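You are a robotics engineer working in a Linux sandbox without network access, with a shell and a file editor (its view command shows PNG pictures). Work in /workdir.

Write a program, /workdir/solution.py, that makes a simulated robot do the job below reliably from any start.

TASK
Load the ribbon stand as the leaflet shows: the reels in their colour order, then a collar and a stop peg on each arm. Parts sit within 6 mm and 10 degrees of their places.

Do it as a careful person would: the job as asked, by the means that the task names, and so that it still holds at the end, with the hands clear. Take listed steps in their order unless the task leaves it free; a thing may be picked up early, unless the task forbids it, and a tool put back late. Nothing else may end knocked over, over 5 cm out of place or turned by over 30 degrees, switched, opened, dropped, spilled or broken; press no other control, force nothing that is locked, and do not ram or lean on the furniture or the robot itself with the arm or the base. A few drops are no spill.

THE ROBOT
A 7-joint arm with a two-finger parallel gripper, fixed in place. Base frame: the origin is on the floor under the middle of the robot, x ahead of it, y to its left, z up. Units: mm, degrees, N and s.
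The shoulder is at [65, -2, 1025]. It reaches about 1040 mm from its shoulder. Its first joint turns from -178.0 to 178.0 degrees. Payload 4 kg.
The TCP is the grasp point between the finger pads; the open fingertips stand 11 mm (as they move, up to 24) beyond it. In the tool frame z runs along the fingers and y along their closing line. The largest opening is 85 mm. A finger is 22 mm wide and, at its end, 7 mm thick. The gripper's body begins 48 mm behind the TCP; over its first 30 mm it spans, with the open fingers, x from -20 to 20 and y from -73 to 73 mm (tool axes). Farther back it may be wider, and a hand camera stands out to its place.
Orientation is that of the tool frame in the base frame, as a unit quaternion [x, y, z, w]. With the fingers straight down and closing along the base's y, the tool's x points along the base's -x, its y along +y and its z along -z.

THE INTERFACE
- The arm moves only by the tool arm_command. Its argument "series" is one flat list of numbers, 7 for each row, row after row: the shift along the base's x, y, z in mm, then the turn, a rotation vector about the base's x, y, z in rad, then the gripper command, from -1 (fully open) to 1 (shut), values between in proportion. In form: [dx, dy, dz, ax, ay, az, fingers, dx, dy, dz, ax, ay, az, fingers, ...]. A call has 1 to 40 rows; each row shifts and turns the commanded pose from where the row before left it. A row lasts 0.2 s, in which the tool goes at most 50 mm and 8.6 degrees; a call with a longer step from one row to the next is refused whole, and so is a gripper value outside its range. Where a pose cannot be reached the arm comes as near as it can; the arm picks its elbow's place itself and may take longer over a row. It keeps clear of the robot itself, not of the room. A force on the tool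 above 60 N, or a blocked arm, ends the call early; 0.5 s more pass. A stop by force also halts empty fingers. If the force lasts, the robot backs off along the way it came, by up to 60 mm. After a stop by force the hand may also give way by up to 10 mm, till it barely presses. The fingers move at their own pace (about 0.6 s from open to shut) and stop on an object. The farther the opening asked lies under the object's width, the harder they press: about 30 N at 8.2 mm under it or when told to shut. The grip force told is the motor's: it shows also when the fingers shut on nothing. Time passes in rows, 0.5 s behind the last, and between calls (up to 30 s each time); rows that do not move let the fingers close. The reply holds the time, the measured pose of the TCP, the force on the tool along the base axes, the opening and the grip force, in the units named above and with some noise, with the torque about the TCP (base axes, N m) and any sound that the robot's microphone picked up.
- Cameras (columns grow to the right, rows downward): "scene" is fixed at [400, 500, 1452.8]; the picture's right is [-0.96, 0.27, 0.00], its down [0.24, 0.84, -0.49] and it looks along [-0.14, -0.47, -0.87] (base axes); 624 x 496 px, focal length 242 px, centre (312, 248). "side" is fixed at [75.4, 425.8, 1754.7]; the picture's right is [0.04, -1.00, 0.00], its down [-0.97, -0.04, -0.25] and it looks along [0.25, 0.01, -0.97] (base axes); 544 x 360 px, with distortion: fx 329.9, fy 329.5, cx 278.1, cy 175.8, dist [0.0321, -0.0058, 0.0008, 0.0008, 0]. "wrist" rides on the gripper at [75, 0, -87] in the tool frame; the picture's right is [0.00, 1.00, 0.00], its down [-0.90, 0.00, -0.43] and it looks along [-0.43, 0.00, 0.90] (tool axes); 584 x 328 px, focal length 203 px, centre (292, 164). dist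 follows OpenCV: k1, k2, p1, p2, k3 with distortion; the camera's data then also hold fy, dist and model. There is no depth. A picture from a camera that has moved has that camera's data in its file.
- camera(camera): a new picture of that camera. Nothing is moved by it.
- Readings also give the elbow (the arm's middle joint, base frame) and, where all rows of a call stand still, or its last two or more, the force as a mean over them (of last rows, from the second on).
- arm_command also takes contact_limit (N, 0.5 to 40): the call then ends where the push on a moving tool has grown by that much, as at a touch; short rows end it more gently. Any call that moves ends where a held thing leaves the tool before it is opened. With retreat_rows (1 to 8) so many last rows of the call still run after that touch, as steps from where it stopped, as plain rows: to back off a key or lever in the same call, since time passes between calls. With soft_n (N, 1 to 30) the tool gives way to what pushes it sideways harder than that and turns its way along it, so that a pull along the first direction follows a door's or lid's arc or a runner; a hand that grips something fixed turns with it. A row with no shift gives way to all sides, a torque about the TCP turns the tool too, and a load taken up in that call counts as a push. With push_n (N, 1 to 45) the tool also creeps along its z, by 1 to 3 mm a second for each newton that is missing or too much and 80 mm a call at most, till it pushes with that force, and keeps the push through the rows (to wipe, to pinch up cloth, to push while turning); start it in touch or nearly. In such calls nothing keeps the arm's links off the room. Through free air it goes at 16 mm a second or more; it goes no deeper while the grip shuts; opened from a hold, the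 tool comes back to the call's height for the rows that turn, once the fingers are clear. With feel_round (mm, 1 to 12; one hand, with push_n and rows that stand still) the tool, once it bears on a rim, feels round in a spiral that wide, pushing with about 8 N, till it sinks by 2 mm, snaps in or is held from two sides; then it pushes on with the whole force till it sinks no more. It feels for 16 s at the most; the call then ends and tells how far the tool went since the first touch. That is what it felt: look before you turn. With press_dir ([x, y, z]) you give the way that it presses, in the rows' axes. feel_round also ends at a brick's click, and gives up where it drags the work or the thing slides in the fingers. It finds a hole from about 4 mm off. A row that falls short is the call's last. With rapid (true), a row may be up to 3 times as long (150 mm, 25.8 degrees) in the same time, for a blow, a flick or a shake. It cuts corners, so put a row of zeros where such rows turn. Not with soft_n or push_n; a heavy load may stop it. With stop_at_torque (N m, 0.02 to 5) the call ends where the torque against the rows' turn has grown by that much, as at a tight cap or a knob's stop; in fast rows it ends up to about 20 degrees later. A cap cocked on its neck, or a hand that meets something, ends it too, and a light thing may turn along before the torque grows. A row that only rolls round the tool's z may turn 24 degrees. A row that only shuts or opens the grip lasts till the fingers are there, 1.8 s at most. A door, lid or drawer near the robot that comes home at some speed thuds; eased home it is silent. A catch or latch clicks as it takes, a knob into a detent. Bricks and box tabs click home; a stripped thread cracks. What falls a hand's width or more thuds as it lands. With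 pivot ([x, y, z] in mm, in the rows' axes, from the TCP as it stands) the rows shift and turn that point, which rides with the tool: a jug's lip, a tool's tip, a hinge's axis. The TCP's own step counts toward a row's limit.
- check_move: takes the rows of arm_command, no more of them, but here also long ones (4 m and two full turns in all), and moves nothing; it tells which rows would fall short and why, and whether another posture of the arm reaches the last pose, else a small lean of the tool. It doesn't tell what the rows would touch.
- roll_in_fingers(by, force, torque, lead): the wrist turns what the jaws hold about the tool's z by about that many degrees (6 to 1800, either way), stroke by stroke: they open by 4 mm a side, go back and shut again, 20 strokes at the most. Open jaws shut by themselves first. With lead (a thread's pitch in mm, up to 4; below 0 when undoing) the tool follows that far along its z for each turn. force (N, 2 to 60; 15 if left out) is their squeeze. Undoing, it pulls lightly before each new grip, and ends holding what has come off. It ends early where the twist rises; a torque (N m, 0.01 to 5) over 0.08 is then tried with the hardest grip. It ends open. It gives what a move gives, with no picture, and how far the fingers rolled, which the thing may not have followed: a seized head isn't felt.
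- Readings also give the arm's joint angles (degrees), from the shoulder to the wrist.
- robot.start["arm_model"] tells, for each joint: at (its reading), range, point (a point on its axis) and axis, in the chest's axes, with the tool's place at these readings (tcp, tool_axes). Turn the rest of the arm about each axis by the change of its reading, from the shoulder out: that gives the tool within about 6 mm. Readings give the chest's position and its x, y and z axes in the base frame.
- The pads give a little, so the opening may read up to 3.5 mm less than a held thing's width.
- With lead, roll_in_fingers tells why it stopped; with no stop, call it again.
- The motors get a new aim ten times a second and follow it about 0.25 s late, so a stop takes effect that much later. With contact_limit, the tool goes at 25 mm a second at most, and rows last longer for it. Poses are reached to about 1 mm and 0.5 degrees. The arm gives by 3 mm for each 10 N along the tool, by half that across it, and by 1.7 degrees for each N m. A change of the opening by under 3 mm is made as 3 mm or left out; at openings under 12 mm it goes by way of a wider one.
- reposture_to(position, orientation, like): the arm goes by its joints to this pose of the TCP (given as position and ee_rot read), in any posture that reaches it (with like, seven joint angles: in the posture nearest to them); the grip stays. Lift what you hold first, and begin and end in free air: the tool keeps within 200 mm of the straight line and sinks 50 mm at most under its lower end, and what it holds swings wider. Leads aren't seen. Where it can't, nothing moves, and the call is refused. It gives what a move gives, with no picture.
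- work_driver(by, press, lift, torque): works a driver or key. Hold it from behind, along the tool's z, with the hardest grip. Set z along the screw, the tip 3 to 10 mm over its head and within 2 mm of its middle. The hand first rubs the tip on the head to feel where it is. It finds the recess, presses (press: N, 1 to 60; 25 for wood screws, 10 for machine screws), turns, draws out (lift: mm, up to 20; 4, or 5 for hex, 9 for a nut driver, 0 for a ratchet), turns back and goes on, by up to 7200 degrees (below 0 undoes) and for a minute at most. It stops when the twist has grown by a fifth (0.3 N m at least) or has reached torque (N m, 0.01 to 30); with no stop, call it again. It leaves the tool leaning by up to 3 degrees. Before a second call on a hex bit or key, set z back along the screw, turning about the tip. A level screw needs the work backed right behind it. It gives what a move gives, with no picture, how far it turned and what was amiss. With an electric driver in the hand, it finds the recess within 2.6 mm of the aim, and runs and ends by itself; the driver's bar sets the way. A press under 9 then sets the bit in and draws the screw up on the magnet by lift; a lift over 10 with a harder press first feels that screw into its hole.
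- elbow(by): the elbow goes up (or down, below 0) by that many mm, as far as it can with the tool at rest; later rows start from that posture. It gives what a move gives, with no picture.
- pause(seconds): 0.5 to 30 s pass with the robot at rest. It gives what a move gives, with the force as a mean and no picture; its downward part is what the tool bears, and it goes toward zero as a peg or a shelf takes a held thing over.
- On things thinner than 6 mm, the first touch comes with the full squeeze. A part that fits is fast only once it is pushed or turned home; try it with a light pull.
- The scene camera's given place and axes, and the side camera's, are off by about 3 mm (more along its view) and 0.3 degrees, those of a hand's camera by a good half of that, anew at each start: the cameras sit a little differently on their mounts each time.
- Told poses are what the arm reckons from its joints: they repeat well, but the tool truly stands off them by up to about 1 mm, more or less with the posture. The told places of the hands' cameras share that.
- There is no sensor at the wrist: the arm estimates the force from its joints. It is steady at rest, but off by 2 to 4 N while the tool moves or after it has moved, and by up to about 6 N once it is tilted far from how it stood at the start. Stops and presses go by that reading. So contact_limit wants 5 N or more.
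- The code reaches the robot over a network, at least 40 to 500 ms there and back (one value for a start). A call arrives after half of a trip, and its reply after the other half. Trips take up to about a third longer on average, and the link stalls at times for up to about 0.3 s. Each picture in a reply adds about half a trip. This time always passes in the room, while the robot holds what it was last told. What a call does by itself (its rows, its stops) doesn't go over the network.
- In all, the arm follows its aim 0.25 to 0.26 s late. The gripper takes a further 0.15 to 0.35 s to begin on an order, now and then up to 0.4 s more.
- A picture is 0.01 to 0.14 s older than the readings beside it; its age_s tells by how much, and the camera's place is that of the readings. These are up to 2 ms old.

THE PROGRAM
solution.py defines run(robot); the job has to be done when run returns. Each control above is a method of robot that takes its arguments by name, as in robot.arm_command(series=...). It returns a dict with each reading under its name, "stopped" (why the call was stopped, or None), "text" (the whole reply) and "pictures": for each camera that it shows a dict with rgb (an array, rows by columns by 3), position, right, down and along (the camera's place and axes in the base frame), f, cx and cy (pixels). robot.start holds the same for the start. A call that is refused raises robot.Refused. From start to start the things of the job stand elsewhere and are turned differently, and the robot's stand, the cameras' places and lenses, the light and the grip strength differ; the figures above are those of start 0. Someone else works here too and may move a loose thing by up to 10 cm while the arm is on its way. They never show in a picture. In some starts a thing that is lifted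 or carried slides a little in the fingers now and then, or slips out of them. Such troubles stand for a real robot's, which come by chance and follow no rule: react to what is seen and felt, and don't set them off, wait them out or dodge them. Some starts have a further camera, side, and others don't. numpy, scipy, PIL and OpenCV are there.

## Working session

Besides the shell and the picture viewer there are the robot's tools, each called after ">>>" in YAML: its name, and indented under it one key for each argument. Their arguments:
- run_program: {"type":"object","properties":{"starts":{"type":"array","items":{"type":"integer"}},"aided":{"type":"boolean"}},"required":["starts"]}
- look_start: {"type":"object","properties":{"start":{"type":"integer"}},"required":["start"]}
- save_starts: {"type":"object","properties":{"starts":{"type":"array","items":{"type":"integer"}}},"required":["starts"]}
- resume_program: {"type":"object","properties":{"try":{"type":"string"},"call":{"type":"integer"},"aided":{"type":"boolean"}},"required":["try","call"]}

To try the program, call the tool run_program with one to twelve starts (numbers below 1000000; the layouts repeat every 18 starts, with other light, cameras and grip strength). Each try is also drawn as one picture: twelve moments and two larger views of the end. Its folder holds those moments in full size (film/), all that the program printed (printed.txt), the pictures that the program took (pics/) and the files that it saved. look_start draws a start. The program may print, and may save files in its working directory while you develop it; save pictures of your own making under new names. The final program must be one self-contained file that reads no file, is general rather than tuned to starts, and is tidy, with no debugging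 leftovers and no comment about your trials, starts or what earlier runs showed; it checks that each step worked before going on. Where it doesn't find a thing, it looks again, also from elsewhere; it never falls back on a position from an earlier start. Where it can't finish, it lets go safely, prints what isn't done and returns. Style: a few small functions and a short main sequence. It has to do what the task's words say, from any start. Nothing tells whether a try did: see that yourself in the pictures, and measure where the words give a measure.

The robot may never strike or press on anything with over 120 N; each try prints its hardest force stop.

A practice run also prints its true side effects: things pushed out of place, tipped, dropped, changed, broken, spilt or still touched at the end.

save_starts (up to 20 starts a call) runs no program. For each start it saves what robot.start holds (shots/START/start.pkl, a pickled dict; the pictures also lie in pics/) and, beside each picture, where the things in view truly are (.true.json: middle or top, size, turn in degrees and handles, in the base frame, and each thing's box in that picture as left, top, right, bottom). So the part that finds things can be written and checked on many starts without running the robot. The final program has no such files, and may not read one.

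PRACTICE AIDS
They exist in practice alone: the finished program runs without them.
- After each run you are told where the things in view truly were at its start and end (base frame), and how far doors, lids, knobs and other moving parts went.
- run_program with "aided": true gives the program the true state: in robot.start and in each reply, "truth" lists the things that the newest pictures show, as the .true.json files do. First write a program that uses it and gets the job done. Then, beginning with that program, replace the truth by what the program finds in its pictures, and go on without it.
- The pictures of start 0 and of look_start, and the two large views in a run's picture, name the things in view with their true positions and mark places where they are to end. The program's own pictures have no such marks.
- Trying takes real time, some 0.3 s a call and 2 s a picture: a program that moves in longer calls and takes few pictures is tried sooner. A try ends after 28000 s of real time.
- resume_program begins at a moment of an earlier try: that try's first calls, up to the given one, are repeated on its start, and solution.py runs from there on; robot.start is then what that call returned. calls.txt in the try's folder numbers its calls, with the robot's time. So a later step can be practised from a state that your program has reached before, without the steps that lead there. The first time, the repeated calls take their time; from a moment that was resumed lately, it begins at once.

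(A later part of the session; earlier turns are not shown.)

```bash
cd /workdir && ls && cat build.sh && wc -l dev/*.py && cat dev/base.py
```

```text
build.sh
cal0.npy
dev
dev_014
dev_019
dig.sh
ed.py
geo.py
ih.py
lib0.py
mc.py
mm.py
mont.py
pics
rep.py
runs
seg.sh
shots
solution.py
solution_v1.py
start0
t1.py
t10.py
t11.py
t12.py
t13.py
t14.py
t15.py
t16.py
t17.py
t18.py
t19.py
t2.py
t20.py
t21.py
t22.py
t23.py
t24.py
t25.py
t26.py
t27.py
t28.py
t3.py
t4.py
t5.py
t6.py
t7.py
t8.py
t9.py
tl.py
v
zg.py
#!/bin/bash
cd /workdir; cat dev/base.py dev/vis.py dev/parts.py dev/job.py > solution.py
[ "$1" = clean ] || cat dev/dbg.py >> solution.py
[ "$1" = fault ] && cat dev/fault.py >> solution.py
python3 -c "import solution"
  145 dev/base.py
  113 dev/dbg.py
   24 dev/fault.py
  433 dev/job.py
  147 dev/parts.py
  119 dev/vis.py
  981 total
from contextlib import suppress
from itertools import chain, combinations, product

import cv2
import numpy as np
from scipy.ndimage import map_coordinates
from scipy.optimize import least_squares
from scipy.spatial.transform import Rotation

UP = np.array([0.0, 0.0, 1.0])
LENS = np.array([75.0, 0.0, -87.0])     # the wrist camera's place and axes in the tool frame
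LENS_AXES = Rotation.from_euler("zy", [90, -25.5], degrees=True)
OPEN = 85.2


def unit(v):
    return v / np.linalg.norm(v, axis=-1, keepdims=True)


def level(heading):
    return np.array([np.cos(np.radians(heading)), np.sin(np.radians(heading)), 0.0])


def bearing(v):
    return np.degrees(np.arctan2(v[1], v[0]))


def wrap(angle):
    return (angle + 180) % 360 - 180


def attitude(heading, pitch=0.0, roll=0.0):
    """Fingers down and the camera facing `heading`; `pitch` tips the fingers that way, `roll` to its left."""
    return Rotation.from_euler("ZXY", [heading, roll, 180 - pitch], degrees=True)


def turn_between(one, other):
    return np.degrees((one * other.inv()).magnitude())


class Retry(Exception):
    """A step did not work; it is begun again from a new look."""


class Arm:
    def __init__(self, robot):
        self.robot, self.state, self.opening = robot, robot.start, OPEN
        self.held = None        # the part in the fingers, in the tool's frame
        self.blocked = []       # poses that the present step could not get to
        self.shoulder = np.array(robot.start["chest position"]) + robot.start["arm_model"]["point"][0] * np.array([1, 1, 0])

    @property
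    def position(self):
        return np.array(self.state["position"], float)

    @property
    def rotation(self):
        return Rotation.from_quat(self.state["ee_rot"])

    def move(self, position, rotation=None, step=35.0, touch=None):
        """Moves straight. With `touch` (N) it stops at a contact; any other stop is trouble."""
        shift = position - self.position
        turn = np.zeros(3) if rotation is None else (rotation * self.rotation.inv()).as_rotvec()
        count = int(max(np.linalg.norm(shift) / step, np.linalg.norm(turn) / 0.12)) + 1
        rows = [[*(shift / count), *(turn / count), 1 - 2 * self.opening / OPEN]] * count
        guard = {"contact_limit": touch} if touch else {}
        for i in range(0, count, 40):
            self.state = self.robot.arm_command(series=np.ravel(rows[i:i + 40]).tolist(), **guard)
            if self.state["stopped"] and touch:
                return
            if self.state["stopped"]:
                raise Retry(self.state["stopped"])

    def settle(self, position, rotation, within):
        for _ in range(5):
            self.move(position, rotation)
            if np.linalg.norm(self.position - position) < within:
                return

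    def rest(self):
        self.state = self.robot.pause(seconds=0.5)

    def grip(self, opening):
        self.opening = opening
        self.state = self.robot.arm_command(series=[0.0] * 6 + [1 - 2 * opening / OPEN])

    def back_off(self, distance):
        self.move(self.position - self.rotation.apply([0, 0, distance]), step=20)

    def look(self):
        return View(self.robot.camera(camera="wrist")["pictures"]["wrist"], self.position, self.rotation)

    def feel_round(self, way, width):
        """Presses lightly that way and spirals till what is held sinks in."""
        self.state = self.robot.arm_command(series=[0.0] * 6 + [1.0], push_n=8, feel_round=width, press_dir=way.tolist())

    def posture(self, position, rotation):
        """Joint angles for a pose with the elbow up, or None if it is not well within reach."""
        model = self.robot.start["arm_model"]
        wrist = position - rotation.apply([0, 0, 310]) - self.shoulder
        if not 280 < np.linalg.norm(wrist) < 722:
            return None
        joints = list(zip(model["at"], np.array(model["axis"]), np.array(model["point"])))
        tool = np.vstack([model["tcp"], model["tcp"] + 300 * np.array(model["tool_axes"])])
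        goal = position - self.robot.start["chest position"] + np.vstack([np.zeros(3), 300 * rotation.as_matrix().T])

        def miss(angles):
            points = tool
            for angle, (at, axis, point) in reversed(list(zip(np.insert(angles, 2, 0), joints))):
                points = (points - point) @ cv2.Rodrigues(np.radians(at - angle) * axis)[0] + point
            return (points - goal).ravel()

        roll = wrap(180 - bearing(wrist) + bearing(rotation.apply([-1, 0, 0])))
        found = least_squares(miss, [bearing(wrist), 30, 70, 0, 80, roll], max_nfev=30)
        angles = wrap(np.insert(found.x, 2, 0))
        low, high = np.transpose(model["range"])
        free = np.all((angles > low + 6) & (angles < high - 6)) and abs(angles[0]) < 100 and angles[5] > 0
        return angles if free and found.cost < 1 else None

    def swing(self, position, rotation):
        """Goes by the joints, so that the elbow stays up and the wrist turns the way that is free."""
        like = self.posture(position, rotation)
        if like is None:
            raise Retry("out of reach")
        roll = like[6] - self.state["joint angles"][6]
        if abs(roll) > 160:
            self.move(self.position, self.rotation * Rotation.from_euler("z", -roll / 2, degrees=True))
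        try:
            self.state = self.robot.reposture_to(position=position.tolist(), orientation=rotation.as_quat().tolist(), like=like.tolist())
        except self.robot.Refused as refusal:
            self.give_up(position, rotation, refusal)
        if self.state["stopped"]:
            raise Retry(self.state["stopped"])

    def turn(self, position, rotation, step):
        """Goes straight, with the wrist rolling the way that is free."""
        like, origin, start = self.posture(position, rotation), self.position, self.rotation
        roll = UP * (0 if like is None else np.radians(self.state["joint angles"][6] - like[6]))
        rest = (rotation * (start * Rotation.from_rotvec(roll)).inv()).as_rotvec()
        for share in np.linspace(0, 1, int(abs(roll[2]) + np.linalg.norm(rest)) + 2)[1:]:
            self.move(origin + share * (position - origin), Rotation.from_rotvec(share * rest) * start * Rotation.from_rotvec(share * roll), step)

    def give_up(self, position, rotation, reason):
        self.blocked.append((position, rotation))
        raise Retry(reason)
```

```bash
cd /workdir && cat dev/vis.py && cat dev/parts.py
```

```text
# Ranges of hue and saturation for each colour. Each further range widens the ones before it. The rod is as pale as a collar.
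COLOURS = {
    "red": [(348, 372, 0.5, 1)], "pink": [(312, 348, 0.15, 0.75)], "purple": [(262, 305, 0.3, 1)],
    "blue": [(205, 235, 0.35, 1)], "green": [(105, 165, 0.3, 1)],
    "yellow": [(39, 64, 0.7, 1), (46, 64, 0.45, 1), (50, 66, 0.2, 1)],
    "collar": [(39, 66, 0.17, 0.45), (37, 66, 0.12, 0.5), (35, 66, 0.12, 0.55), (32, 66, 0.12, 0.45)],
    "brown": [(12, 35, 0.35, 1)],
}
ROD_END, ROD_RADIUS, ROD_HEIGHT, HOLE_AT, HOLE_RISE = 136.0, 8.0, 110.0, 118.0, 6.8
LEFT, RIGHT = 1, -1
FLAT = np.eye(3)[:2]


class View:
    """One picture of the wrist camera, with the hand's pose at that moment."""
    white = None                # colour of the grey table
    mount = np.zeros(6)         # how the camera sits off its nominal place: mm and degrees

    def __init__(self, picture, position, rotation):
        self.picture, self.position, self.rotation = picture, position, rotation
        rgb = picture["rgb"].astype(np.float32)
        if View.white is None:
            light = rgb[rgb.sum(2) > np.percentile(rgb.sum(2), 60)]
            View.white = np.median(light / light[:, 1:2], axis=0)
        self.rgb = rgb / View.white
        self.hsv = cv2.split(cv2.cvtColor(cv2.GaussianBlur(self.rgb, (0, 0), 0.7), cv2.COLOR_RGB2HSV))
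        self.middle = np.array([picture["cx"], picture["cy"]])
        self.place()

    def place(self):
        self.eye = self.position + self.rotation.apply(LENS + View.mount[:3])
        self.axes = (self.rotation * LENS_AXES * Rotation.from_rotvec(View.mount[3:], degrees=True)).as_matrix()
        return self

    def project(self, points):
        seen = (points - self.eye) @ self.axes
        return self.middle + self.picture["f"] * seen[..., :2] / np.maximum(seen[..., 2:], 1)

    def onto(self, pixels, height):
        """Where the pixels' rays meet a level plane."""
        rays = np.insert(pixels - self.middle, 2, self.picture["f"], axis=-1) @ self.axes.T
        return self.eye + rays * (height - self.eye[2]) / np.minimum(rays[..., 2:], -1)

    def sample(self, image, points):
        pixels = np.atleast_2d(self.project(points).astype(np.float32) - 0.5)
        return map_coordinates(image, [pixels[..., 1], pixels[..., 0]], order=1, cval=np.nan)

    def colours(self, pixels):
        return cv2.remap(self.rgb, np.float32(pixels - 0.5), None, cv2.INTER_CUBIC, borderMode=cv2.BORDER_REPLICATE)

    def edges(self, pixels, ways):
        """How far along each way the strongest edge near each pixel lies."""
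        steps = np.arange(-4, 4.1, 0.25)
        colours = self.colours(pixels[:, None] + steps[:, None] * ways[:, None])
        weights = (np.linalg.norm(colours[:, 4:] - colours[:, :-4], axis=2) + 0.1) ** 4 * np.exp(-steps[2:-2] ** 2 / 4)
        return (pixels * ways).sum(1) + weights @ steps[2:-2] / weights.sum(1)

    def masks(self, colour):
        hue, saturation, value = self.hsv
        ranges = [((hue - a) % 360 < b - a) & (saturation > c) & (saturation <= d) for a, b, c, d in COLOURS[colour]]
        return np.uint8(np.logical_or.accumulate(ranges) & (saturation * value > 17))

    def outlines(self, colour):
        """For each width of the colour's range, the outlines of its patches."""
        found = [cv2.findContours(cv2.medianBlur(mask, 3), cv2.RETR_EXTERNAL, cv2.CHAIN_APPROX_NONE)[0]
                 for mask in self.masks(colour)]
        return [[outline[:, 0] + 0.5 for outline in outlines if len(outline) >= 10] for outlines in found]


def spot_rod(view):
    """The rod's two ends, from two pale bars in line with a brown post between them."""
    drop = 400.0
    bars = [view.onto(o, view.eye[2] - drop)[:, :2].astype(np.float32) for o in view.outlines("collar")[1] if len(o) > 40]
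    best, ends = 0, None
    for one, other in combinations(bars, 2):
        middle, (length, width), angle = cv2.minAreaRect(np.vstack([one, other]))
        if width > length:
            length, width, angle = width, length, angle + 90
        areas = np.array([cv2.contourArea(one), cv2.contourArea(other)])
        if not 9 * width < length < 30 * width or areas.min() < 0.17 * length * width or length < best:
            continue
        line = np.append(middle, view.eye[2] - drop) + np.outer(np.linspace(-0.5, 0.5, 41), level(angle)) * length
        if np.nansum(view.sample(np.float32(view.masks("brown")[0]), line[17:24])) > 2:
            best, ends = length, view.eye + (line[[0, -1]] - view.eye) * 2 * ROD_END / length
    return ends


def spot_hole(view, near, slack):
    """The pixel of the dark peg hole within `slack` mm of where it is expected."""
    x, y = np.mgrid[-20:20:0.4, -20:20:0.4]
    points = near + np.dstack([x, y, 0 * x])
    patch = view.sample(view.rgb[..., 0], points)
    rise = unit(view.eye - near)[2]
    if np.isnan(patch).any() or rise < 0.5:
        return None
    spots = cv2.GaussianBlur(patch, (0, 0), 4) - cv2.morphologyEx(patch, cv2.MORPH_CLOSE, np.ones((31, 31)))
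    i = np.where(np.hypot(x, y) < slack, spots, np.inf).argmin()
    around = np.hypot(x - x.flat[i], y - y.flat[i])
    dark, wood = patch[around < 2].min(), np.percentile(patch[around < 9], 85)
    weight = np.clip(((wood + dark) / 2 - patch) / (wood - dark), 0, 0.3) * (around < 5.5)
    if dark > 0.6 * wood or not 20 < 0.16 * (weight > 0).sum() < 70:
        return None
    return view.project((points * weight[..., None]).sum((0, 1)) / weight.sum())


def adjust(holes, sightings):
    """Fits both holes and the camera's seat on its mount to all sightings of the holes."""
    def errors(x):
        View.mount, holes = x[:6], x[6:].reshape(2, 3)
        seen = [(view.place().project(holes[i]) - pixel) / 0.25 for view, i, pixel in sightings]
        shape = [np.linalg.norm(holes[0] - holes[1]) - 2 * HOLE_AT, holes[0, 2] - holes[1, 2]]
        return np.concatenate([*seen, x[:3] / [1.5, 1.2, 2.5], x[3:6] / 0.2, np.array(shape) / 0.4, (holes.ravel() - start) / 20])

    start = holes.ravel()
    fit = least_squares(errors, np.r_[View.mount, start], loss="soft_l1", x_scale="jac")
    View.mount = fit.x[:6]
    return fit.x[6:].reshape(2, 3)


# Each part is round about its axis: (radius, place along the axis) of its rims.
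SHAPES = {"collar": [(18.5, -7), (20, -5.5), (20, 5.5), (18.5, 7)], "peg": [(5, -11), (7, -8), (7, 8), (5, 11), (3, 35), (2, 37)]}
REEL_SHAPE, BORE = [(28.6, -13), (29, -12.6), (29, 12.6), (28.6, 13)], 9.4
WAYS = np.array([level(a)[:2] for a in np.arange(0, 360, 10)])
DISC = np.array([(x, y, 0) for x, y in product(np.linspace(-1, 1, 31), repeat=2) if np.hypot(x, y) <= 1])


class Stand:
    """The stand's frame: to the left along the rod, ahead (away from the robot), above the table."""

    def __init__(self, holes):
        self.holes = {LEFT: holes[0], RIGHT: holes[1]}
        self.left = unit((holes[0] - holes[1]) * [1, 1, 0])
        self.ahead = np.cross(self.left, UP)
        self.foot = holes.mean(0) - UP * (ROD_HEIGHT + HOLE_RISE)
        self.table = self.foot[2]

    def at(self, left, ahead, height):
        return self.foot + left * self.left + ahead * self.ahead + height * UP

    def local(self, points):
        return (points - self.foot) @ np.array([self.left, self.ahead, UP]).T


class Part:
    """A reel (named by its colour), collar or peg. A peg's axis runs from its head's centre to its tip."""

    def __init__(self, kind, centre, axis):
        self.kind, self.centre, self.axis, self.misfit = kind, centre, axis, 0.0
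        self.shape = np.array(SHAPES.get(kind, REEL_SHAPE), float)
        self.radius, self.half = self.shape[:, 0].max(), -self.shape[0, 1]

    @property
    def pitch(self):
        """For a held part, the hand's pitch that lays its axis level."""
        return wrap(2 * bearing([self.axis[0], -self.axis[2]])) / 2

    def rims(self):
        across = unit(np.cross(self.axis, [0.5, 0.5, 0.7]))
        circle = WAYS @ np.array([across, np.cross(self.axis, across)])
        return np.vstack([self.centre + along * self.axis + radius * circle for radius, along in self.shape])


def fit(view, part, slides, turn, outline=None, sharp=True):
    """Slides and turns the part till its silhouette lies on the outline, then on the picture's edges."""
    def moved(x):
        return Part(part.kind, part.centre + x[:-1] @ slides, Rotation.from_rotvec(x[-1] * turn / 30).apply(part.axis))

    def extremes(x):
        pixels = view.project(moved(x).rims())
        return pixels[(pixels @ WAYS.T).argmax(0)]

    def solve(x, reach):
        return least_squares(lambda y: np.r_[(extremes(y) * WAYS).sum(1) - reach, y / 200], x,
                             loss="soft_l1", f_scale=0.5, diff_step=1e-3, ftol=1e-3, max_nfev=25)

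    x, misfit = np.full(len(slides) + 1, 1.0), 0.0
    if outline is not None:
        found = solve(x, (outline @ WAYS.T).max(0) + 0.5)
        x, misfit = found.x, np.abs(found.fun).mean()
    for _ in range(3 * sharp):
        x = solve(x, view.edges(extremes(x), WAYS)).x
    part = moved(x)
    part.misfit = misfit
    return part


def find_face(view, ring):
    """Searches from coarse to fine for the pose in the tool's frame where the held ring shows its colour and the sharpest rims."""
    circle = np.insert(WAYS, 0, 0, axis=1)
    face = ring.shape[0, 0]
    rims = [(face, ring.half, circle), (BORE, ring.half, circle), (face, -ring.half, circle[circle[:, 2] < -0.7])]
    points = np.vstack([radius * ways + [along, 0, 0] for radius, along, ways in rims])
    outward = np.vstack([ways for _, _, ways in rims])
    band = np.vstack([radius * circle[::3] + [ring.half, 0, 0] for radius in (BORE + 3, face - 3)])
    mask = np.float32(view.masks(ring.kind)[-1])
    sight = unit(-LENS)
    slides = np.array([2 * sight, np.cross(sight, [0, 1, 0]), [0, 1, 0]])

    def score(centres, pitch, reach):
        turn = view.rotation * Rotation.from_euler("y", pitch, degrees=True)
        middles = view.position + view.rotation.apply(centres)[:, None]
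        inner, outer = (view.colours(view.project(middles + turn.apply(points + d * outward))) for d in (-reach, reach))
        coloured = np.nan_to_num(view.sample(mask, middles + turn.apply(band))).mean(1)
        return np.sqrt(np.linalg.norm(inner - outer, axis=2)).mean(1) * (0.2 + np.minimum(coloured, 0.85))

    centres, pitch = np.array(list(product(np.arange(-18, 18, 1.5), (-1, 1), np.arange(-33, 26, 1.5)))), ring.pitch
    for step, count in ((1.5, 6), (0.7, 3), (0.3, 3), (0.15, 3)):
        pitches = pitch + 3 * step * np.arange(-count, count + 1)
        scores = np.array([score(centres, a, max(step, 0.6)) for a in pitches])
        i, j = np.unravel_index(scores.argmax(), scores.shape)
        centre, pitch = centres[j], pitches[i]
        centres = centre + 0.46 * step * np.array(list(product(range(-3, 4), range(-3, 4), (-1, 0, 1)))) @ slides
    return Part(ring.kind, centre * [1, 0, 1], Rotation.from_euler("y", pitch, degrees=True).apply([1, 0, 0]))


def spot_rings(view, stand, kind):
    """The reels or collars of that kind that stand on edge or lie flat, each fitted both ways."""
    model, rings = Part(kind, UP, UP), []
    for outline in chain(*view.outlines(kind)):
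        rim = view.onto(outline, stand.table + model.radius)
        if not 0.5 < cv2.contourArea(cv2.convexHull(rim[:, :2].astype(np.float32))) / (4 * model.radius * model.half) < 5:
            continue
        poses = [(level(a), model.radius + 2) for a in (0, 60, 120)] + [(UP, model.half)]
        ring = min((fit(view, Part(kind, view.onto(outline.mean(0), stand.table + height), axis), FLAT, UP, outline, False)
                    for axis, height in poses), key=lambda ring: ring.misfit)
        rings.append(fit(view, ring, FLAT, UP, outline))
    return [ring for ring in rings if ring.misfit < 2]


def spot_pegs(view, stand):
    """The pegs that lie about: a dark grey spot of the head's size with a narrow pale streak beside it."""
    pixel = (view.eye[2] - stand.table) / view.picture["f"]
    value = cv2.GaussianBlur(view.hsv[2], (0, 0), 3.5 / pixel)
    table = np.percentile(value, 70)
    streak = cv2.GaussianBlur(view.rgb @ np.float32([0, 2, -1.2]), (0, 0), 1 / pixel) / table
    spots = np.argwhere((value == cv2.erode(value, np.ones((7, 7)))) & (value < 0.7 * table))[:, ::-1] + 0.5
    ways, pegs = np.c_[WAYS, np.zeros(len(WAYS))], []
    for head in view.onto(spots, stand.table + 7):
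        dark, around = view.sample(value, head)[0], np.median(view.sample(value, head + 20 * ways))
        if not around > max(1.4 * dark, 0.6 * table):
            continue
        for _ in range(3):
            inside = view.sample(view.hsv[2], head + 15.5 * DISC) < 0.6 * dark + 0.4 * around
            head = head + np.average(15.5 * DISC, 0, inside + 1e-6)
        shafts = head + np.array([18, 24, 30])[:, None, None] * ways
        flanks = [view.sample(streak, shafts + side * np.cross(ways, UP)) for side in (-8, 8)]
        score = np.nan_to_num(view.sample(streak, shafts) - np.maximum(*flanks), nan=-1).mean(0)
        if score.max() > 0.09 and 0.24 < inside.mean() < 0.83:
            pegs.append(Part("peg", head, unit(np.maximum(score / score.max() - 0.5, 0) * (ways @ ways[score.argmax()] > 0.9) @ ways)))
            pegs[-1].misfit = 0.15 / score.max() + 2 * view.sample(view.hsv[1], head)[0]
    return pegs


def spot(view, stand, kind):
    """The loose parts of that kind in the picture, best first, without what is on the rod or on the leaflet."""
    rod = view.project(np.array([stand.at(left, 0, ROD_HEIGHT + up) for left in np.arange(-ROD_END, ROD_END, 3) for up in (0, 15)]))
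    margin = 14 * view.picture["f"] / (view.eye[2] - stand.table)
    parts = []
    for part in sorted(spot_pegs(view, stand) if kind == "peg" else spot_rings(view, stand, kind), key=lambda p: p.misfit):
        left, ahead, _ = stand.local(part.centre)
        if (abs(left) < 430 and -330 < ahead < 75 and np.linalg.norm(rod - view.project(part.centre), axis=1).min() > margin
                and all(np.linalg.norm(part.centre - other.centre) > part.radius for other in parts)):
            parts.append(part)
    return parts
```

```bash
cd /workdir && cat dev/job.py
```

```text
SAFE, CARRY, LANE = 215.0, 118.0, -110.0     # heights over the stand and over the rack; a way between the two
# The loaded stand and the rack's block as boxes: ahead, half length, half depth, bottom, top.
BOXES = np.array([(0, 45, 60, 0, 16), (0, 65, 11, 0, 16), (0, 15, 30, 0, 138), (0, 107, 29, 79, 137), (0, 136, 8, 102, 140),
                  (-193, 40, 15, 0, 30)], float)
LOOKOUTS = [(0, -220), (-170, -200), (170, -200), (0, -120), (-280, -100), (280, -100), (-200, 20), (200, 20)]
GENTLE = 9.0     # mm a row with a part in the hand: slow enough that it would not roll far if it fell
OPENINGS = {"peg": 26, "collar": 66}
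ATTEMPTS = 20
# Where a peg's tip tries for its hole, along and across the hand's heading.
POKES = [(0, 0), (1.6, 0), (-1.6, 0), (0.8, 1.4), (-0.8, -1.4), (0.8, -1.4), (-0.8, 1.4), (3.2, 0), (-3.2, 0)]


def fingertips(opening):
    """How far the fingertips stand beyond the TCP."""
    return np.interp(opening, [14, 30, 56, 70, OPEN], [24, 23.4, 19, 16, 11])


def raised(stand, position):
    return np.append(position[:2], max(position[2], stand.table + SAFE))


def reachable(arm, stand, position, rotation):
    return all(arm.posture(p, rotation) is not None for p in (position, raised(stand, position)))


def travel(arm, stand, position, rotation):
    """Up to the safe height, across and down again."""
    if arm.position[2] < stand.table + SAFE - 5:
        arm.move(raised(stand, arm.position))
    arm.swing(raised(stand, position), rotation)
    if position[2] < stand.table + SAFE:
        arm.move(position, rotation)


def carry(arm, stand, position, rotation):
    """Into the lane in front of the stand, along it while the hand turns, and out of it to the position."""
    def in_lane(point):
        left, _, height = stand.local(point)
        return stand.at(np.clip(left, -200, 200), LANE, max(height, CARRY))

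    arm.move(in_lane(arm.position), step=GENTLE)
    arm.turn(in_lane(position), rotation, 2 * GENTLE)
    if turn_between(arm.rotation, rotation) > 5:
        travel(arm, stand, in_lane(position), rotation)
    arm.move(position, rotation, step=GENTLE)


def hazard(stand, view, position, rotation, opening):
    """A penalty for a pose in which the hand, as a set of balls, comes near anything."""
    half, tip = opening / 2, fingertips(opening)
    finger = [(-7, half + 4, tip - 4, 4), (7, half + 4, tip - 4, 4), (0, half + 6, -10, 12), (0, half + 8, -60, 24), (75, 25, -92, 24)]
    body = [(0, 0, -105, 46), (0, 0, -170, 55), (0, 0, -240, 60), (0, 0, -310, 80)]
    balls = np.vstack([finger, np.multiply(finger, [1, -1, 1, 1]), body])
    centres, radii = position + rotation.apply(balls[:, :3]), balls[:, 3]
    left, ahead, height = stand.local(centres).T
    outside = [np.linalg.norm(np.maximum([abs(left) - a, abs(ahead - middle) - b, np.maximum(low - height, height - high)], 0), axis=0)
               for middle, a, b, low, high in BOXES]
    leaflet = np.maximum(70 + 0.35 * height - ahead, height - 280)
    gaps = np.vstack([*outside, leaflet, np.where(radii > 12, height, np.inf)]) - radii
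    shadows = (centres - np.outer(height - 15, UP))[:, None] + (radii[:, None, None] + 3) * DISC[::13]
    clutter = (view.sample(view.hsv[1], shadows) > 0.25).mean(1) @ np.clip(1 - (height - radii) / 50, 0, 1)
    return (np.maximum(0, np.minimum(radii, 10) - gaps) ** 2).sum() / 4 + 10 * clutter


def approachable(arm, stand, position, rotation):
    return all(reachable(arm, stand, position - rotation.apply([0, 0, gap]), rotation) for gap in (0, 150))


def best_poses(arm, stand, view, poses, opening):
    """Of (cost, position, rotation), the reachable ones by their cost with its hazard; those like a blocked one come late."""
    def total(cost, position, rotation):
        alike = sum(np.linalg.norm((position - p)[:2]) < 200 and turn_between(rotation, r) < 22 for p, r in arm.blocked)
        return cost + 20 * alike + hazard(stand, view, position, rotation, opening)

    for cost, position, rotation in sorted(((total(*pose), *pose[1:]) for pose in poses), key=lambda pose: pose[0]):
        if cost < 300 and approachable(arm, stand, position, rotation):
            yield position, rotation
    raise Retry("out of reach")


def low_grasp(point, height, heading, pitch, roll, opening):
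    """The pose that puts the fingers' lowest edge at that height under a point."""
    rotation = attitude(heading, pitch, roll)
    nip = rotation.apply([11 * np.clip(pitch / 30, -1, 1), 0, fingertips(opening)])
    return np.append(point[:2], height + abs(np.sin(np.radians(roll))) * (opening / 2 + 7)) - nip, rotation


def grasps(stand, part, side):
    """The ways to take a part, as (cost, position, rotation). Those that cost over 5 may only serve to lay it somewhere better."""
    along = bearing(part.axis)
    if part.kind == "peg":
        yield 0, *low_grasp(part.centre, stand.table + 1.5, along + 180, -45, 0, 14)
        for shaft, flip, yaw, pitch, roll in product((0, 1), (0, 180), (0, 25, -25, 45, -45), (0, 20, -20, 35, 45), (0, 10, -10)):
            cost = 7 + 4 * shaft + abs(yaw) / 5 + abs(pitch) / 10 + abs(roll) / 3
            yield cost, *low_grasp(part.centre + 25 * shaft * part.axis, stand.table + 1.5, along + flip + yaw, pitch, roll, 26)
    elif abs(part.axis[2]) > 0.7:
        for heading, (cost, pitch) in product(range(0, 360, 15), ((0, -60), (7, -35), (8, 0))):
            cost += side * level(heading) @ stand.left + 30 * max(0, level(heading) @ stand.ahead)
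            yield cost, *low_grasp(part.centre, stand.table + 5, heading, pitch, 0, 2 * part.radius)
    else:
        for flip, pitch, roll in product((0, 180), (0, 15, 30), (0, 15, -15)):
            rotation = attitude(along + flip, pitch, roll)
            cost = pitch / 5 + abs(roll) / 5 + side * level(along + flip) @ stand.left
            yield cost, part.centre - rotation.apply([-6 if part.kind == "collar" else 0, 0, 7]), rotation


def close_in(arm, stand, view, part, side, opening):
    """Nears the part in two stages and looks at each, as it may have been moved. Gives the part and its grasp."""
    def clear(parts):
        return [p for p in parts if p.misfit < (0.95 if p.kind in SHAPES else 2)]

    position, rotation = next(best_poses(arm, stand, view, grasps(stand, part, side), opening))
    gap = 150
    for _ in range(6):
        stand_off = position - rotation.apply([0, 0, gap])
        if gap == 150:
            travel(arm, stand, stand_off, rotation)
        else:
            arm.move(stand_off, rotation)
        seen = clear(spot(arm.look(), stand, part.kind)) or clear([part])
        if not seen:
            return None
        part, before = min(seen, key=lambda p: p.misfit + np.linalg.norm(p.centre - part.centre) / 150), position
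        poses = [(cost - 4 * (turn_between(r, rotation) < 12), p, r) for cost, p, r in grasps(stand, part, side)]
        position, rotation = next(best_poses(arm, stand, view, poses, opening))
        steady = np.linalg.norm(position - before) < 20 and turn_between(rotation, arm.rotation) < 25
        if steady and gap < 150:
            arm.move(position - rotation.apply([0, 0, gap]), rotation)
            return part, position, rotation
        gap = 70 if steady else 150
    return None


def pick(arm, stand, view, kind, side):
    """Takes a loose part of that kind, the one most on that side first, and lifts it."""
    opening = OPENINGS.get(kind, OPEN)
    arm.grip(max(opening, 50))
    for part in sorted(spot(view, stand, kind), key=lambda p: p.misfit - side * stand.local(p.centre)[0] / 500)[:3]:
        if found := close_in(arm, stand, view, part, side, opening):
            break
    else:
        raise Retry(f"no {kind} in sight")
    part, position, rotation = found
    arm.grip(opening)
    arm.move(position + rotation.apply([0, 0, 4.5 * (kind == "peg")]), rotation, step=5, touch=9)
    if np.linalg.norm(arm.position - position) > 5.5:
        arm.give_up(position, rotation, "the fingers met something")
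    if kind == "peg":
        part.centre[2] = arm.position[2] + 7 - max(-rotation.apply([x, y, fingertips(opening)])[2] for x in (-11, 11) for y in (-20, 20))
        arm.move(arm.position + UP, step=5)
    arm.grip(0)
    if not fits(part, arm.state["width"]):
        raise Retry(f"the fingers missed the {kind}")
    centre, axis = arm.rotation.inv().apply([part.centre - arm.position, part.axis]) * [1, 0, 1]
    arm.held = Part(kind, centre, unit(axis))
    left, ahead, height = stand.local(arm.position)
    if abs(left) < ROD_END + 50 and abs(ahead) < 80:
        arm.back_off(80)
    else:
        arm.move(arm.position + UP * (CARRY - height), step=2 * GENTLE)
    check_grip(arm)


def fits(part, width):
    return width > 2.5 and any(-3.5 < width - 2 * radius < 2.5 for radius in part.shape[:, 0])


def check_grip(arm):
    if not fits(arm.held, arm.state["width"]):
        raise Retry(f"the {arm.held.kind} has slipped")


def handy(arm, stand, view, part, side):
    """Whether a loose part, even if it turns a little, can be taken as its place on the stand asks."""
    turned = [Part(part.kind, part.centre, Rotation.from_euler("z", a, degrees=True).apply(part.axis)) for a in (-10, 10)]
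    return all(any(cost + hazard(stand, view, *pose, OPENINGS.get(part.kind, OPEN)) < 5 and approachable(arm, stand, *pose)
                   for cost, *pose in grasps(stand, p, side) if cost < 5) for p in turned)


def set_down(arm, stand, view, side):
    """Lays what is held on a bare patch of the table; a peg so that it can be taken for its hole on that side."""
    held, poses = arm.held, []
    pitch, height = (held.pitch, held.radius) if abs(held.pitch) < 50 else (held.pitch % 180 - 90, held.half)
    for left, ahead in product(range(-260, 261, 40), (-90, -65)):
        saturation, value = (view.sample(channel, stand.at(left, ahead, 5) + 43 * DISC) for channel in view.hsv[1:])
        cover = 1 - np.mean((saturation < 0.2) & (value > 0.6 * np.percentile(view.hsv[2], 70)))
        for heading in range(0, 360, 15):
            rotation = attitude(heading, pitch)
            axis = rotation.apply(held.axis)
            liking = axis @ unit(stand.ahead - side * stand.left) if held.kind == "peg" else abs(axis @ stand.left)
            cost = 100 * cover + abs(left - side * 200) / 100 - 3 * liking
            poses.append((cost, stand.at(left, ahead, height) - rotation.apply(held.centre), rotation))
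    for position, rotation in best_poses(arm, stand, view, poses, arm.state["width"] + 14):
        if handy(arm, stand, view, Part(held.kind, position + rotation.apply(held.centre), rotation.apply(held.axis)), side):
            break
    carry(arm, stand, position + UP * 70, rotation)
    arm.move(position + UP * 35, step=GENTLE)
    let_go(arm, 50)


def release(arm, by):
    if arm.opening == 0:
        arm.grip(min(OPEN, arm.state["width"] + by))
    arm.held = None
    arm.back_off(60)


def let_go(arm, depth):
    """Lowers what is held till it rests on something, and opens. It feels twice, as one touch may be a false alarm."""
    for _ in range(2):
        arm.move(arm.position - UP * depth, step=4, touch=7)
    release(arm, 14)


def along_rod(arm, stand, side):
    """The hand's attitude for working along an arm, with a held ring in line, leaning towards the robot as far as the reach asks."""
    pitch = arm.held.pitch if arm.held else 0
    if not -15 < pitch < 40:
        raise Retry(f"the {arm.held.kind} needs another grasp")
    for lean in (15, 25, 35, 45):
        rotation = attitude(bearing(-side * stand.left), pitch, side * lean)
        if all(reachable(arm, stand, stand.at(side * left, 0, CARRY), rotation) for left in (20, 220)):
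            return rotation
    raise Retry("out of reach")


def thread(arm, stand, side, seat):
    """Slides the held ring along an arm till its inner face is about `seat` mm from the post's middle."""
    def aim(left):
        return stand.at(side * (left + arm.held.half), 0, ROD_HEIGHT) - rotation.apply(arm.held.centre)

    def gap():
        return side * (arm.position - aim(seat)) @ stand.left

    rotation = along_rod(arm, stand, side)
    carry(arm, stand, aim(ROD_END + 45), rotation)
    for _ in range(3):
        check_grip(arm)
        arm.held = find_face(arm.look(), arm.held)
        rotation = along_rod(arm, stand, side)
        if arm.held.pitch > 20:     # the camera hangs low, so the next rings have to push this one on
            seat = max(seat, 67)
        arm.settle(aim(ROD_END + 6), rotation, 0.7)
        arm.move(aim(seat - 3), rotation, step=5, touch=10)
        check_grip(arm)
        if gap() > 12:
            arm.feel_round(-side * stand.left, 4)
            arm.move(arm.position - side * (gap() + 3) * stand.left, step=5, touch=10)
            check_grip(arm)
        if gap() < 12:
            return release(arm, 18)
        arm.move(arm.position + side * (ROD_END + 45 - seat - gap()) * stand.left, step=10)
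    raise Retry(f"the {arm.held.kind} did not go on")


def overlook(arm, stand, attempt):
    """A picture of the whole work place, from another spot for each attempt."""
    rotation = attitude(bearing(-stand.ahead), -25)
    travel(arm, stand, stand.at(*LOOKOUTS[attempt % len(LOOKOUTS)], 470) - rotation.apply(LENS), rotation)
    return arm.look()


def on_rod(view, stand, kind, side, seat):
    """Whether a ring of that kind is seen round the arm, from its seat outwards."""
    axis = np.array([stand.at(side * left, 0, ROD_HEIGHT) for left in np.arange(seat, ROD_END + 10)])
    across = np.arange(-15, 16)[:, None, None] * unit(np.cross(view.eye - axis, stand.left))
    mask = np.float32(view.masks(kind)[-1])
    return (view.sample(mask, axis + across).mean(0) > 0.8).sum() >= 8


def load_ring(arm, stand, view, kind, side, seat):
    if not on_rod(view, stand, kind, side, seat):
        pick(arm, stand, view, kind, side)
        thread(arm, stand, side, seat)


def snug_up(arm, stand, view, kind, side, seat):
    """Pushes an arm's rings against the post with the fingers astride the rod, and checks their length."""
    rotation = along_rod(arm, stand, side)
    def aim(left):
        return stand.at(side * (left + 11), 0, ROD_HEIGHT) - rotation.apply([0, 0, 14])

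    travel(arm, stand, aim(ROD_END + 25), rotation)
    arm.grip(25)
    arm.move(aim(seat - 6), rotation, step=4, touch=9)
    off = side * (arm.position - aim(seat)) @ stand.left
    arm.move(arm.position + side * 8 * stand.left)
    arm.back_off(60)
    if abs(off) > 3:
        raise Retry("the rings are not snug")


def facing_hole(stand, side):
    return attitude(bearing(stand.ahead - side * stand.left), 45)


def insert(arm, stand, side):
    """Lowers the held peg into its hole, trying round about where it meets the rim, and lets it drop home."""
    rotation = facing_hole(stand, side)
    if rotation.apply(arm.held.axis)[2] > -0.99:
        raise Retry("the peg needs another grasp")
    centred = stand.holes[side] - rotation.apply(arm.held.centre + 37 * arm.held.axis)
    along = unit(stand.ahead - side * stand.left)
    carry(arm, stand, centred + UP * 20, rotation)
    for poke in POKES:
        above = centred + poke[0] * along + poke[1] * np.cross(UP, along)
        check_grip(arm)
        arm.settle(above + UP * 7, rotation, 0.45)
        arm.move(above - UP * 16, rotation, step=1, touch=6)
        if arm.position[2] < above[2] - 11:
            return release(arm, 7)
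        arm.move(np.append(arm.position[:2], above[2] + 9), step=10)
    arm.move(centred + UP * 40, step=10)
    raise Retry("the peg missed its hole")


def press_peg(arm, stand, side):
    """Feels for the peg's head with the shut fingers, and presses it home."""
    rotation = facing_hole(stand, side)
    home = stand.holes[side] + UP * 21 - rotation.apply([11, 0, fingertips(0)])
    travel(arm, stand, home + UP * 25, rotation)
    arm.grip(0)
    arm.move(home - UP * 6, rotation, step=2, touch=7)
    off = arm.position[2] - home[2]
    arm.move(home + UP * 25)
    if abs(off) > 3:
        raise Retry("the peg is not home")


def pegged(view, stand, side):
    """Whether a dark head is seen over the hole."""
    head = view.sample(view.hsv[2], stand.holes[side] + np.outer([12, 16, 20], UP))
    return head.max() < 0.55 * np.percentile(view.hsv[2], 70)


def load_peg(arm, stand, view, kind, side, seat):
    if not pegged(view, stand, side):
        pick(arm, stand, view, kind, side)
        insert(arm, stand, side)
    press_peg(arm, stand, side)


def look_from(arm, eye, rotation):
    """A picture with the camera at that place, or None if the arm does not get there."""
    with suppress(Retry):
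        arm.swing(eye - rotation.apply(LENS), rotation)
        arm.rest()
        return arm.look()


def find_rod(arm):
    """Looks round from above till two pictures agree on the rod's ends, left one first."""
    azimuths = sorted((-70, -35, 0, 35, 70), key=lambda a: abs(a - bearing(arm.position - arm.shoulder)))
    for reach, azimuth in product((430, 540), azimuths):
        ends, eye = None, arm.shoulder + level(azimuth) * reach + UP * 205
        for _ in range(3):
            view = look_from(arm, eye, attitude(bearing(arm.shoulder - eye), -38))
            before, ends = ends, view and spot_rod(view)
            if ends is None:
                break
            middle = ends.mean(0)
            if before is not None and np.linalg.norm(middle - before.mean(0)) < 25:
                return ends if np.cross(middle - arm.shoulder, ends[0] - ends[1])[2] > 0 else ends[::-1]
            eye = middle - level(bearing(middle - arm.shoulder)) * 90 + UP * 330
    raise Retry("no stand in sight")


def measure_stand(arm):
    """Sights both peg holes from the attitudes that the work will use."""
    ends = find_rod(arm)
    holes = ends.mean(0) + (ends - ends.mean(0)) * HOLE_AT / ROD_END + UP * HOLE_RISE
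    sightings = []
    for side, inserting, (back, across, up) in product((LEFT, RIGHT), (False, True), ((130, 0, 200), (120, 60, 150), (140, -60, 140))):
        stand = Stand(holes)
        rotation = facing_hole(stand, side) if inserting else along_rod(arm, stand, side)
        way = level(bearing(rotation.apply([-1, 0, 0])))
        eye = stand.holes[side] - way * back + np.cross(UP, way) * across + UP * up
        if not inserting:
            eye += way * 50 - stand.ahead * 60 + UP * 40
        if view := look_from(arm, eye, rotation):
            pixels = [spot_hole(view, hole, 15 if len(sightings) < 3 else 5) for hole in holes]
            sightings += [(view, i, pixel) for i, pixel in enumerate(pixels) if pixel is not None]
            holes = adjust(holes, sightings)
    if any(sum(i == k for _, i, _ in sightings) < 3 for k in (0, 1)):
        raise Retry("the peg holes are not seen")
    return Stand(holes)


STEPS = [(load_ring, "blue", RIGHT, 15), (load_ring, "red", LEFT, 15), (load_ring, "pink", RIGHT, 41), (load_ring, "yellow", LEFT, 41),
         (load_ring, "purple", RIGHT, 67), (load_ring, "green", LEFT, 67), (load_ring, "collar", RIGHT, 93), (load_ring, "collar", LEFT, 93),
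         (snug_up, "rings", RIGHT, 107), (snug_up, "rings", LEFT, 107), (load_peg, "peg", RIGHT, HOLE_AT), (load_peg, "peg", LEFT, HOLE_AT)]


def recover(arm, stand, view, side):
    """Gets the hand empty and clear. What it holds is laid down, unless it is round the rod."""
    for attempt in range(4):
        with suppress(Retry):
            if not arm.held or arm.state["width"] < 2.5:
                return release(arm, 14)
            left, ahead, height = stand.local(arm.position + arm.rotation.apply(arm.held.centre))
            if attempt == 3 or (abs(left) < ROD_END + arm.held.half and np.hypot(ahead, height - ROD_HEIGHT) < 12):
                return let_go(arm, 120)
            return set_down(arm, stand, view, side)


def carry_out(arm, stand, action, kind, side, seat):
    """Tries a step till it has worked, each time from a new look."""
    view, arm.blocked = None, []
    for attempt in range(ATTEMPTS):
        try:
            arm.grip(OPEN)
            view = overlook(arm, stand, attempt)
            return action(arm, stand, view, kind, side, seat)
        except Retry:
            recover(arm, stand, view, side)
            if attempt == ATTEMPTS - 1:
                raise


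def run(robot):
    arm, steps = Arm(robot), list(STEPS)
    try:
        stand = measure_stand(arm)
        while steps:
            carry_out(arm, stand, *steps[0])
            steps.pop(0)
        overlook(arm, stand, 0)
    except (Retry, robot.Refused) as trouble:
        print("Stopped:", trouble)
    for _, kind, side, _ in steps:
        print("Not done:", kind, "on the", "left" if side == LEFT else "right", "arm")
```

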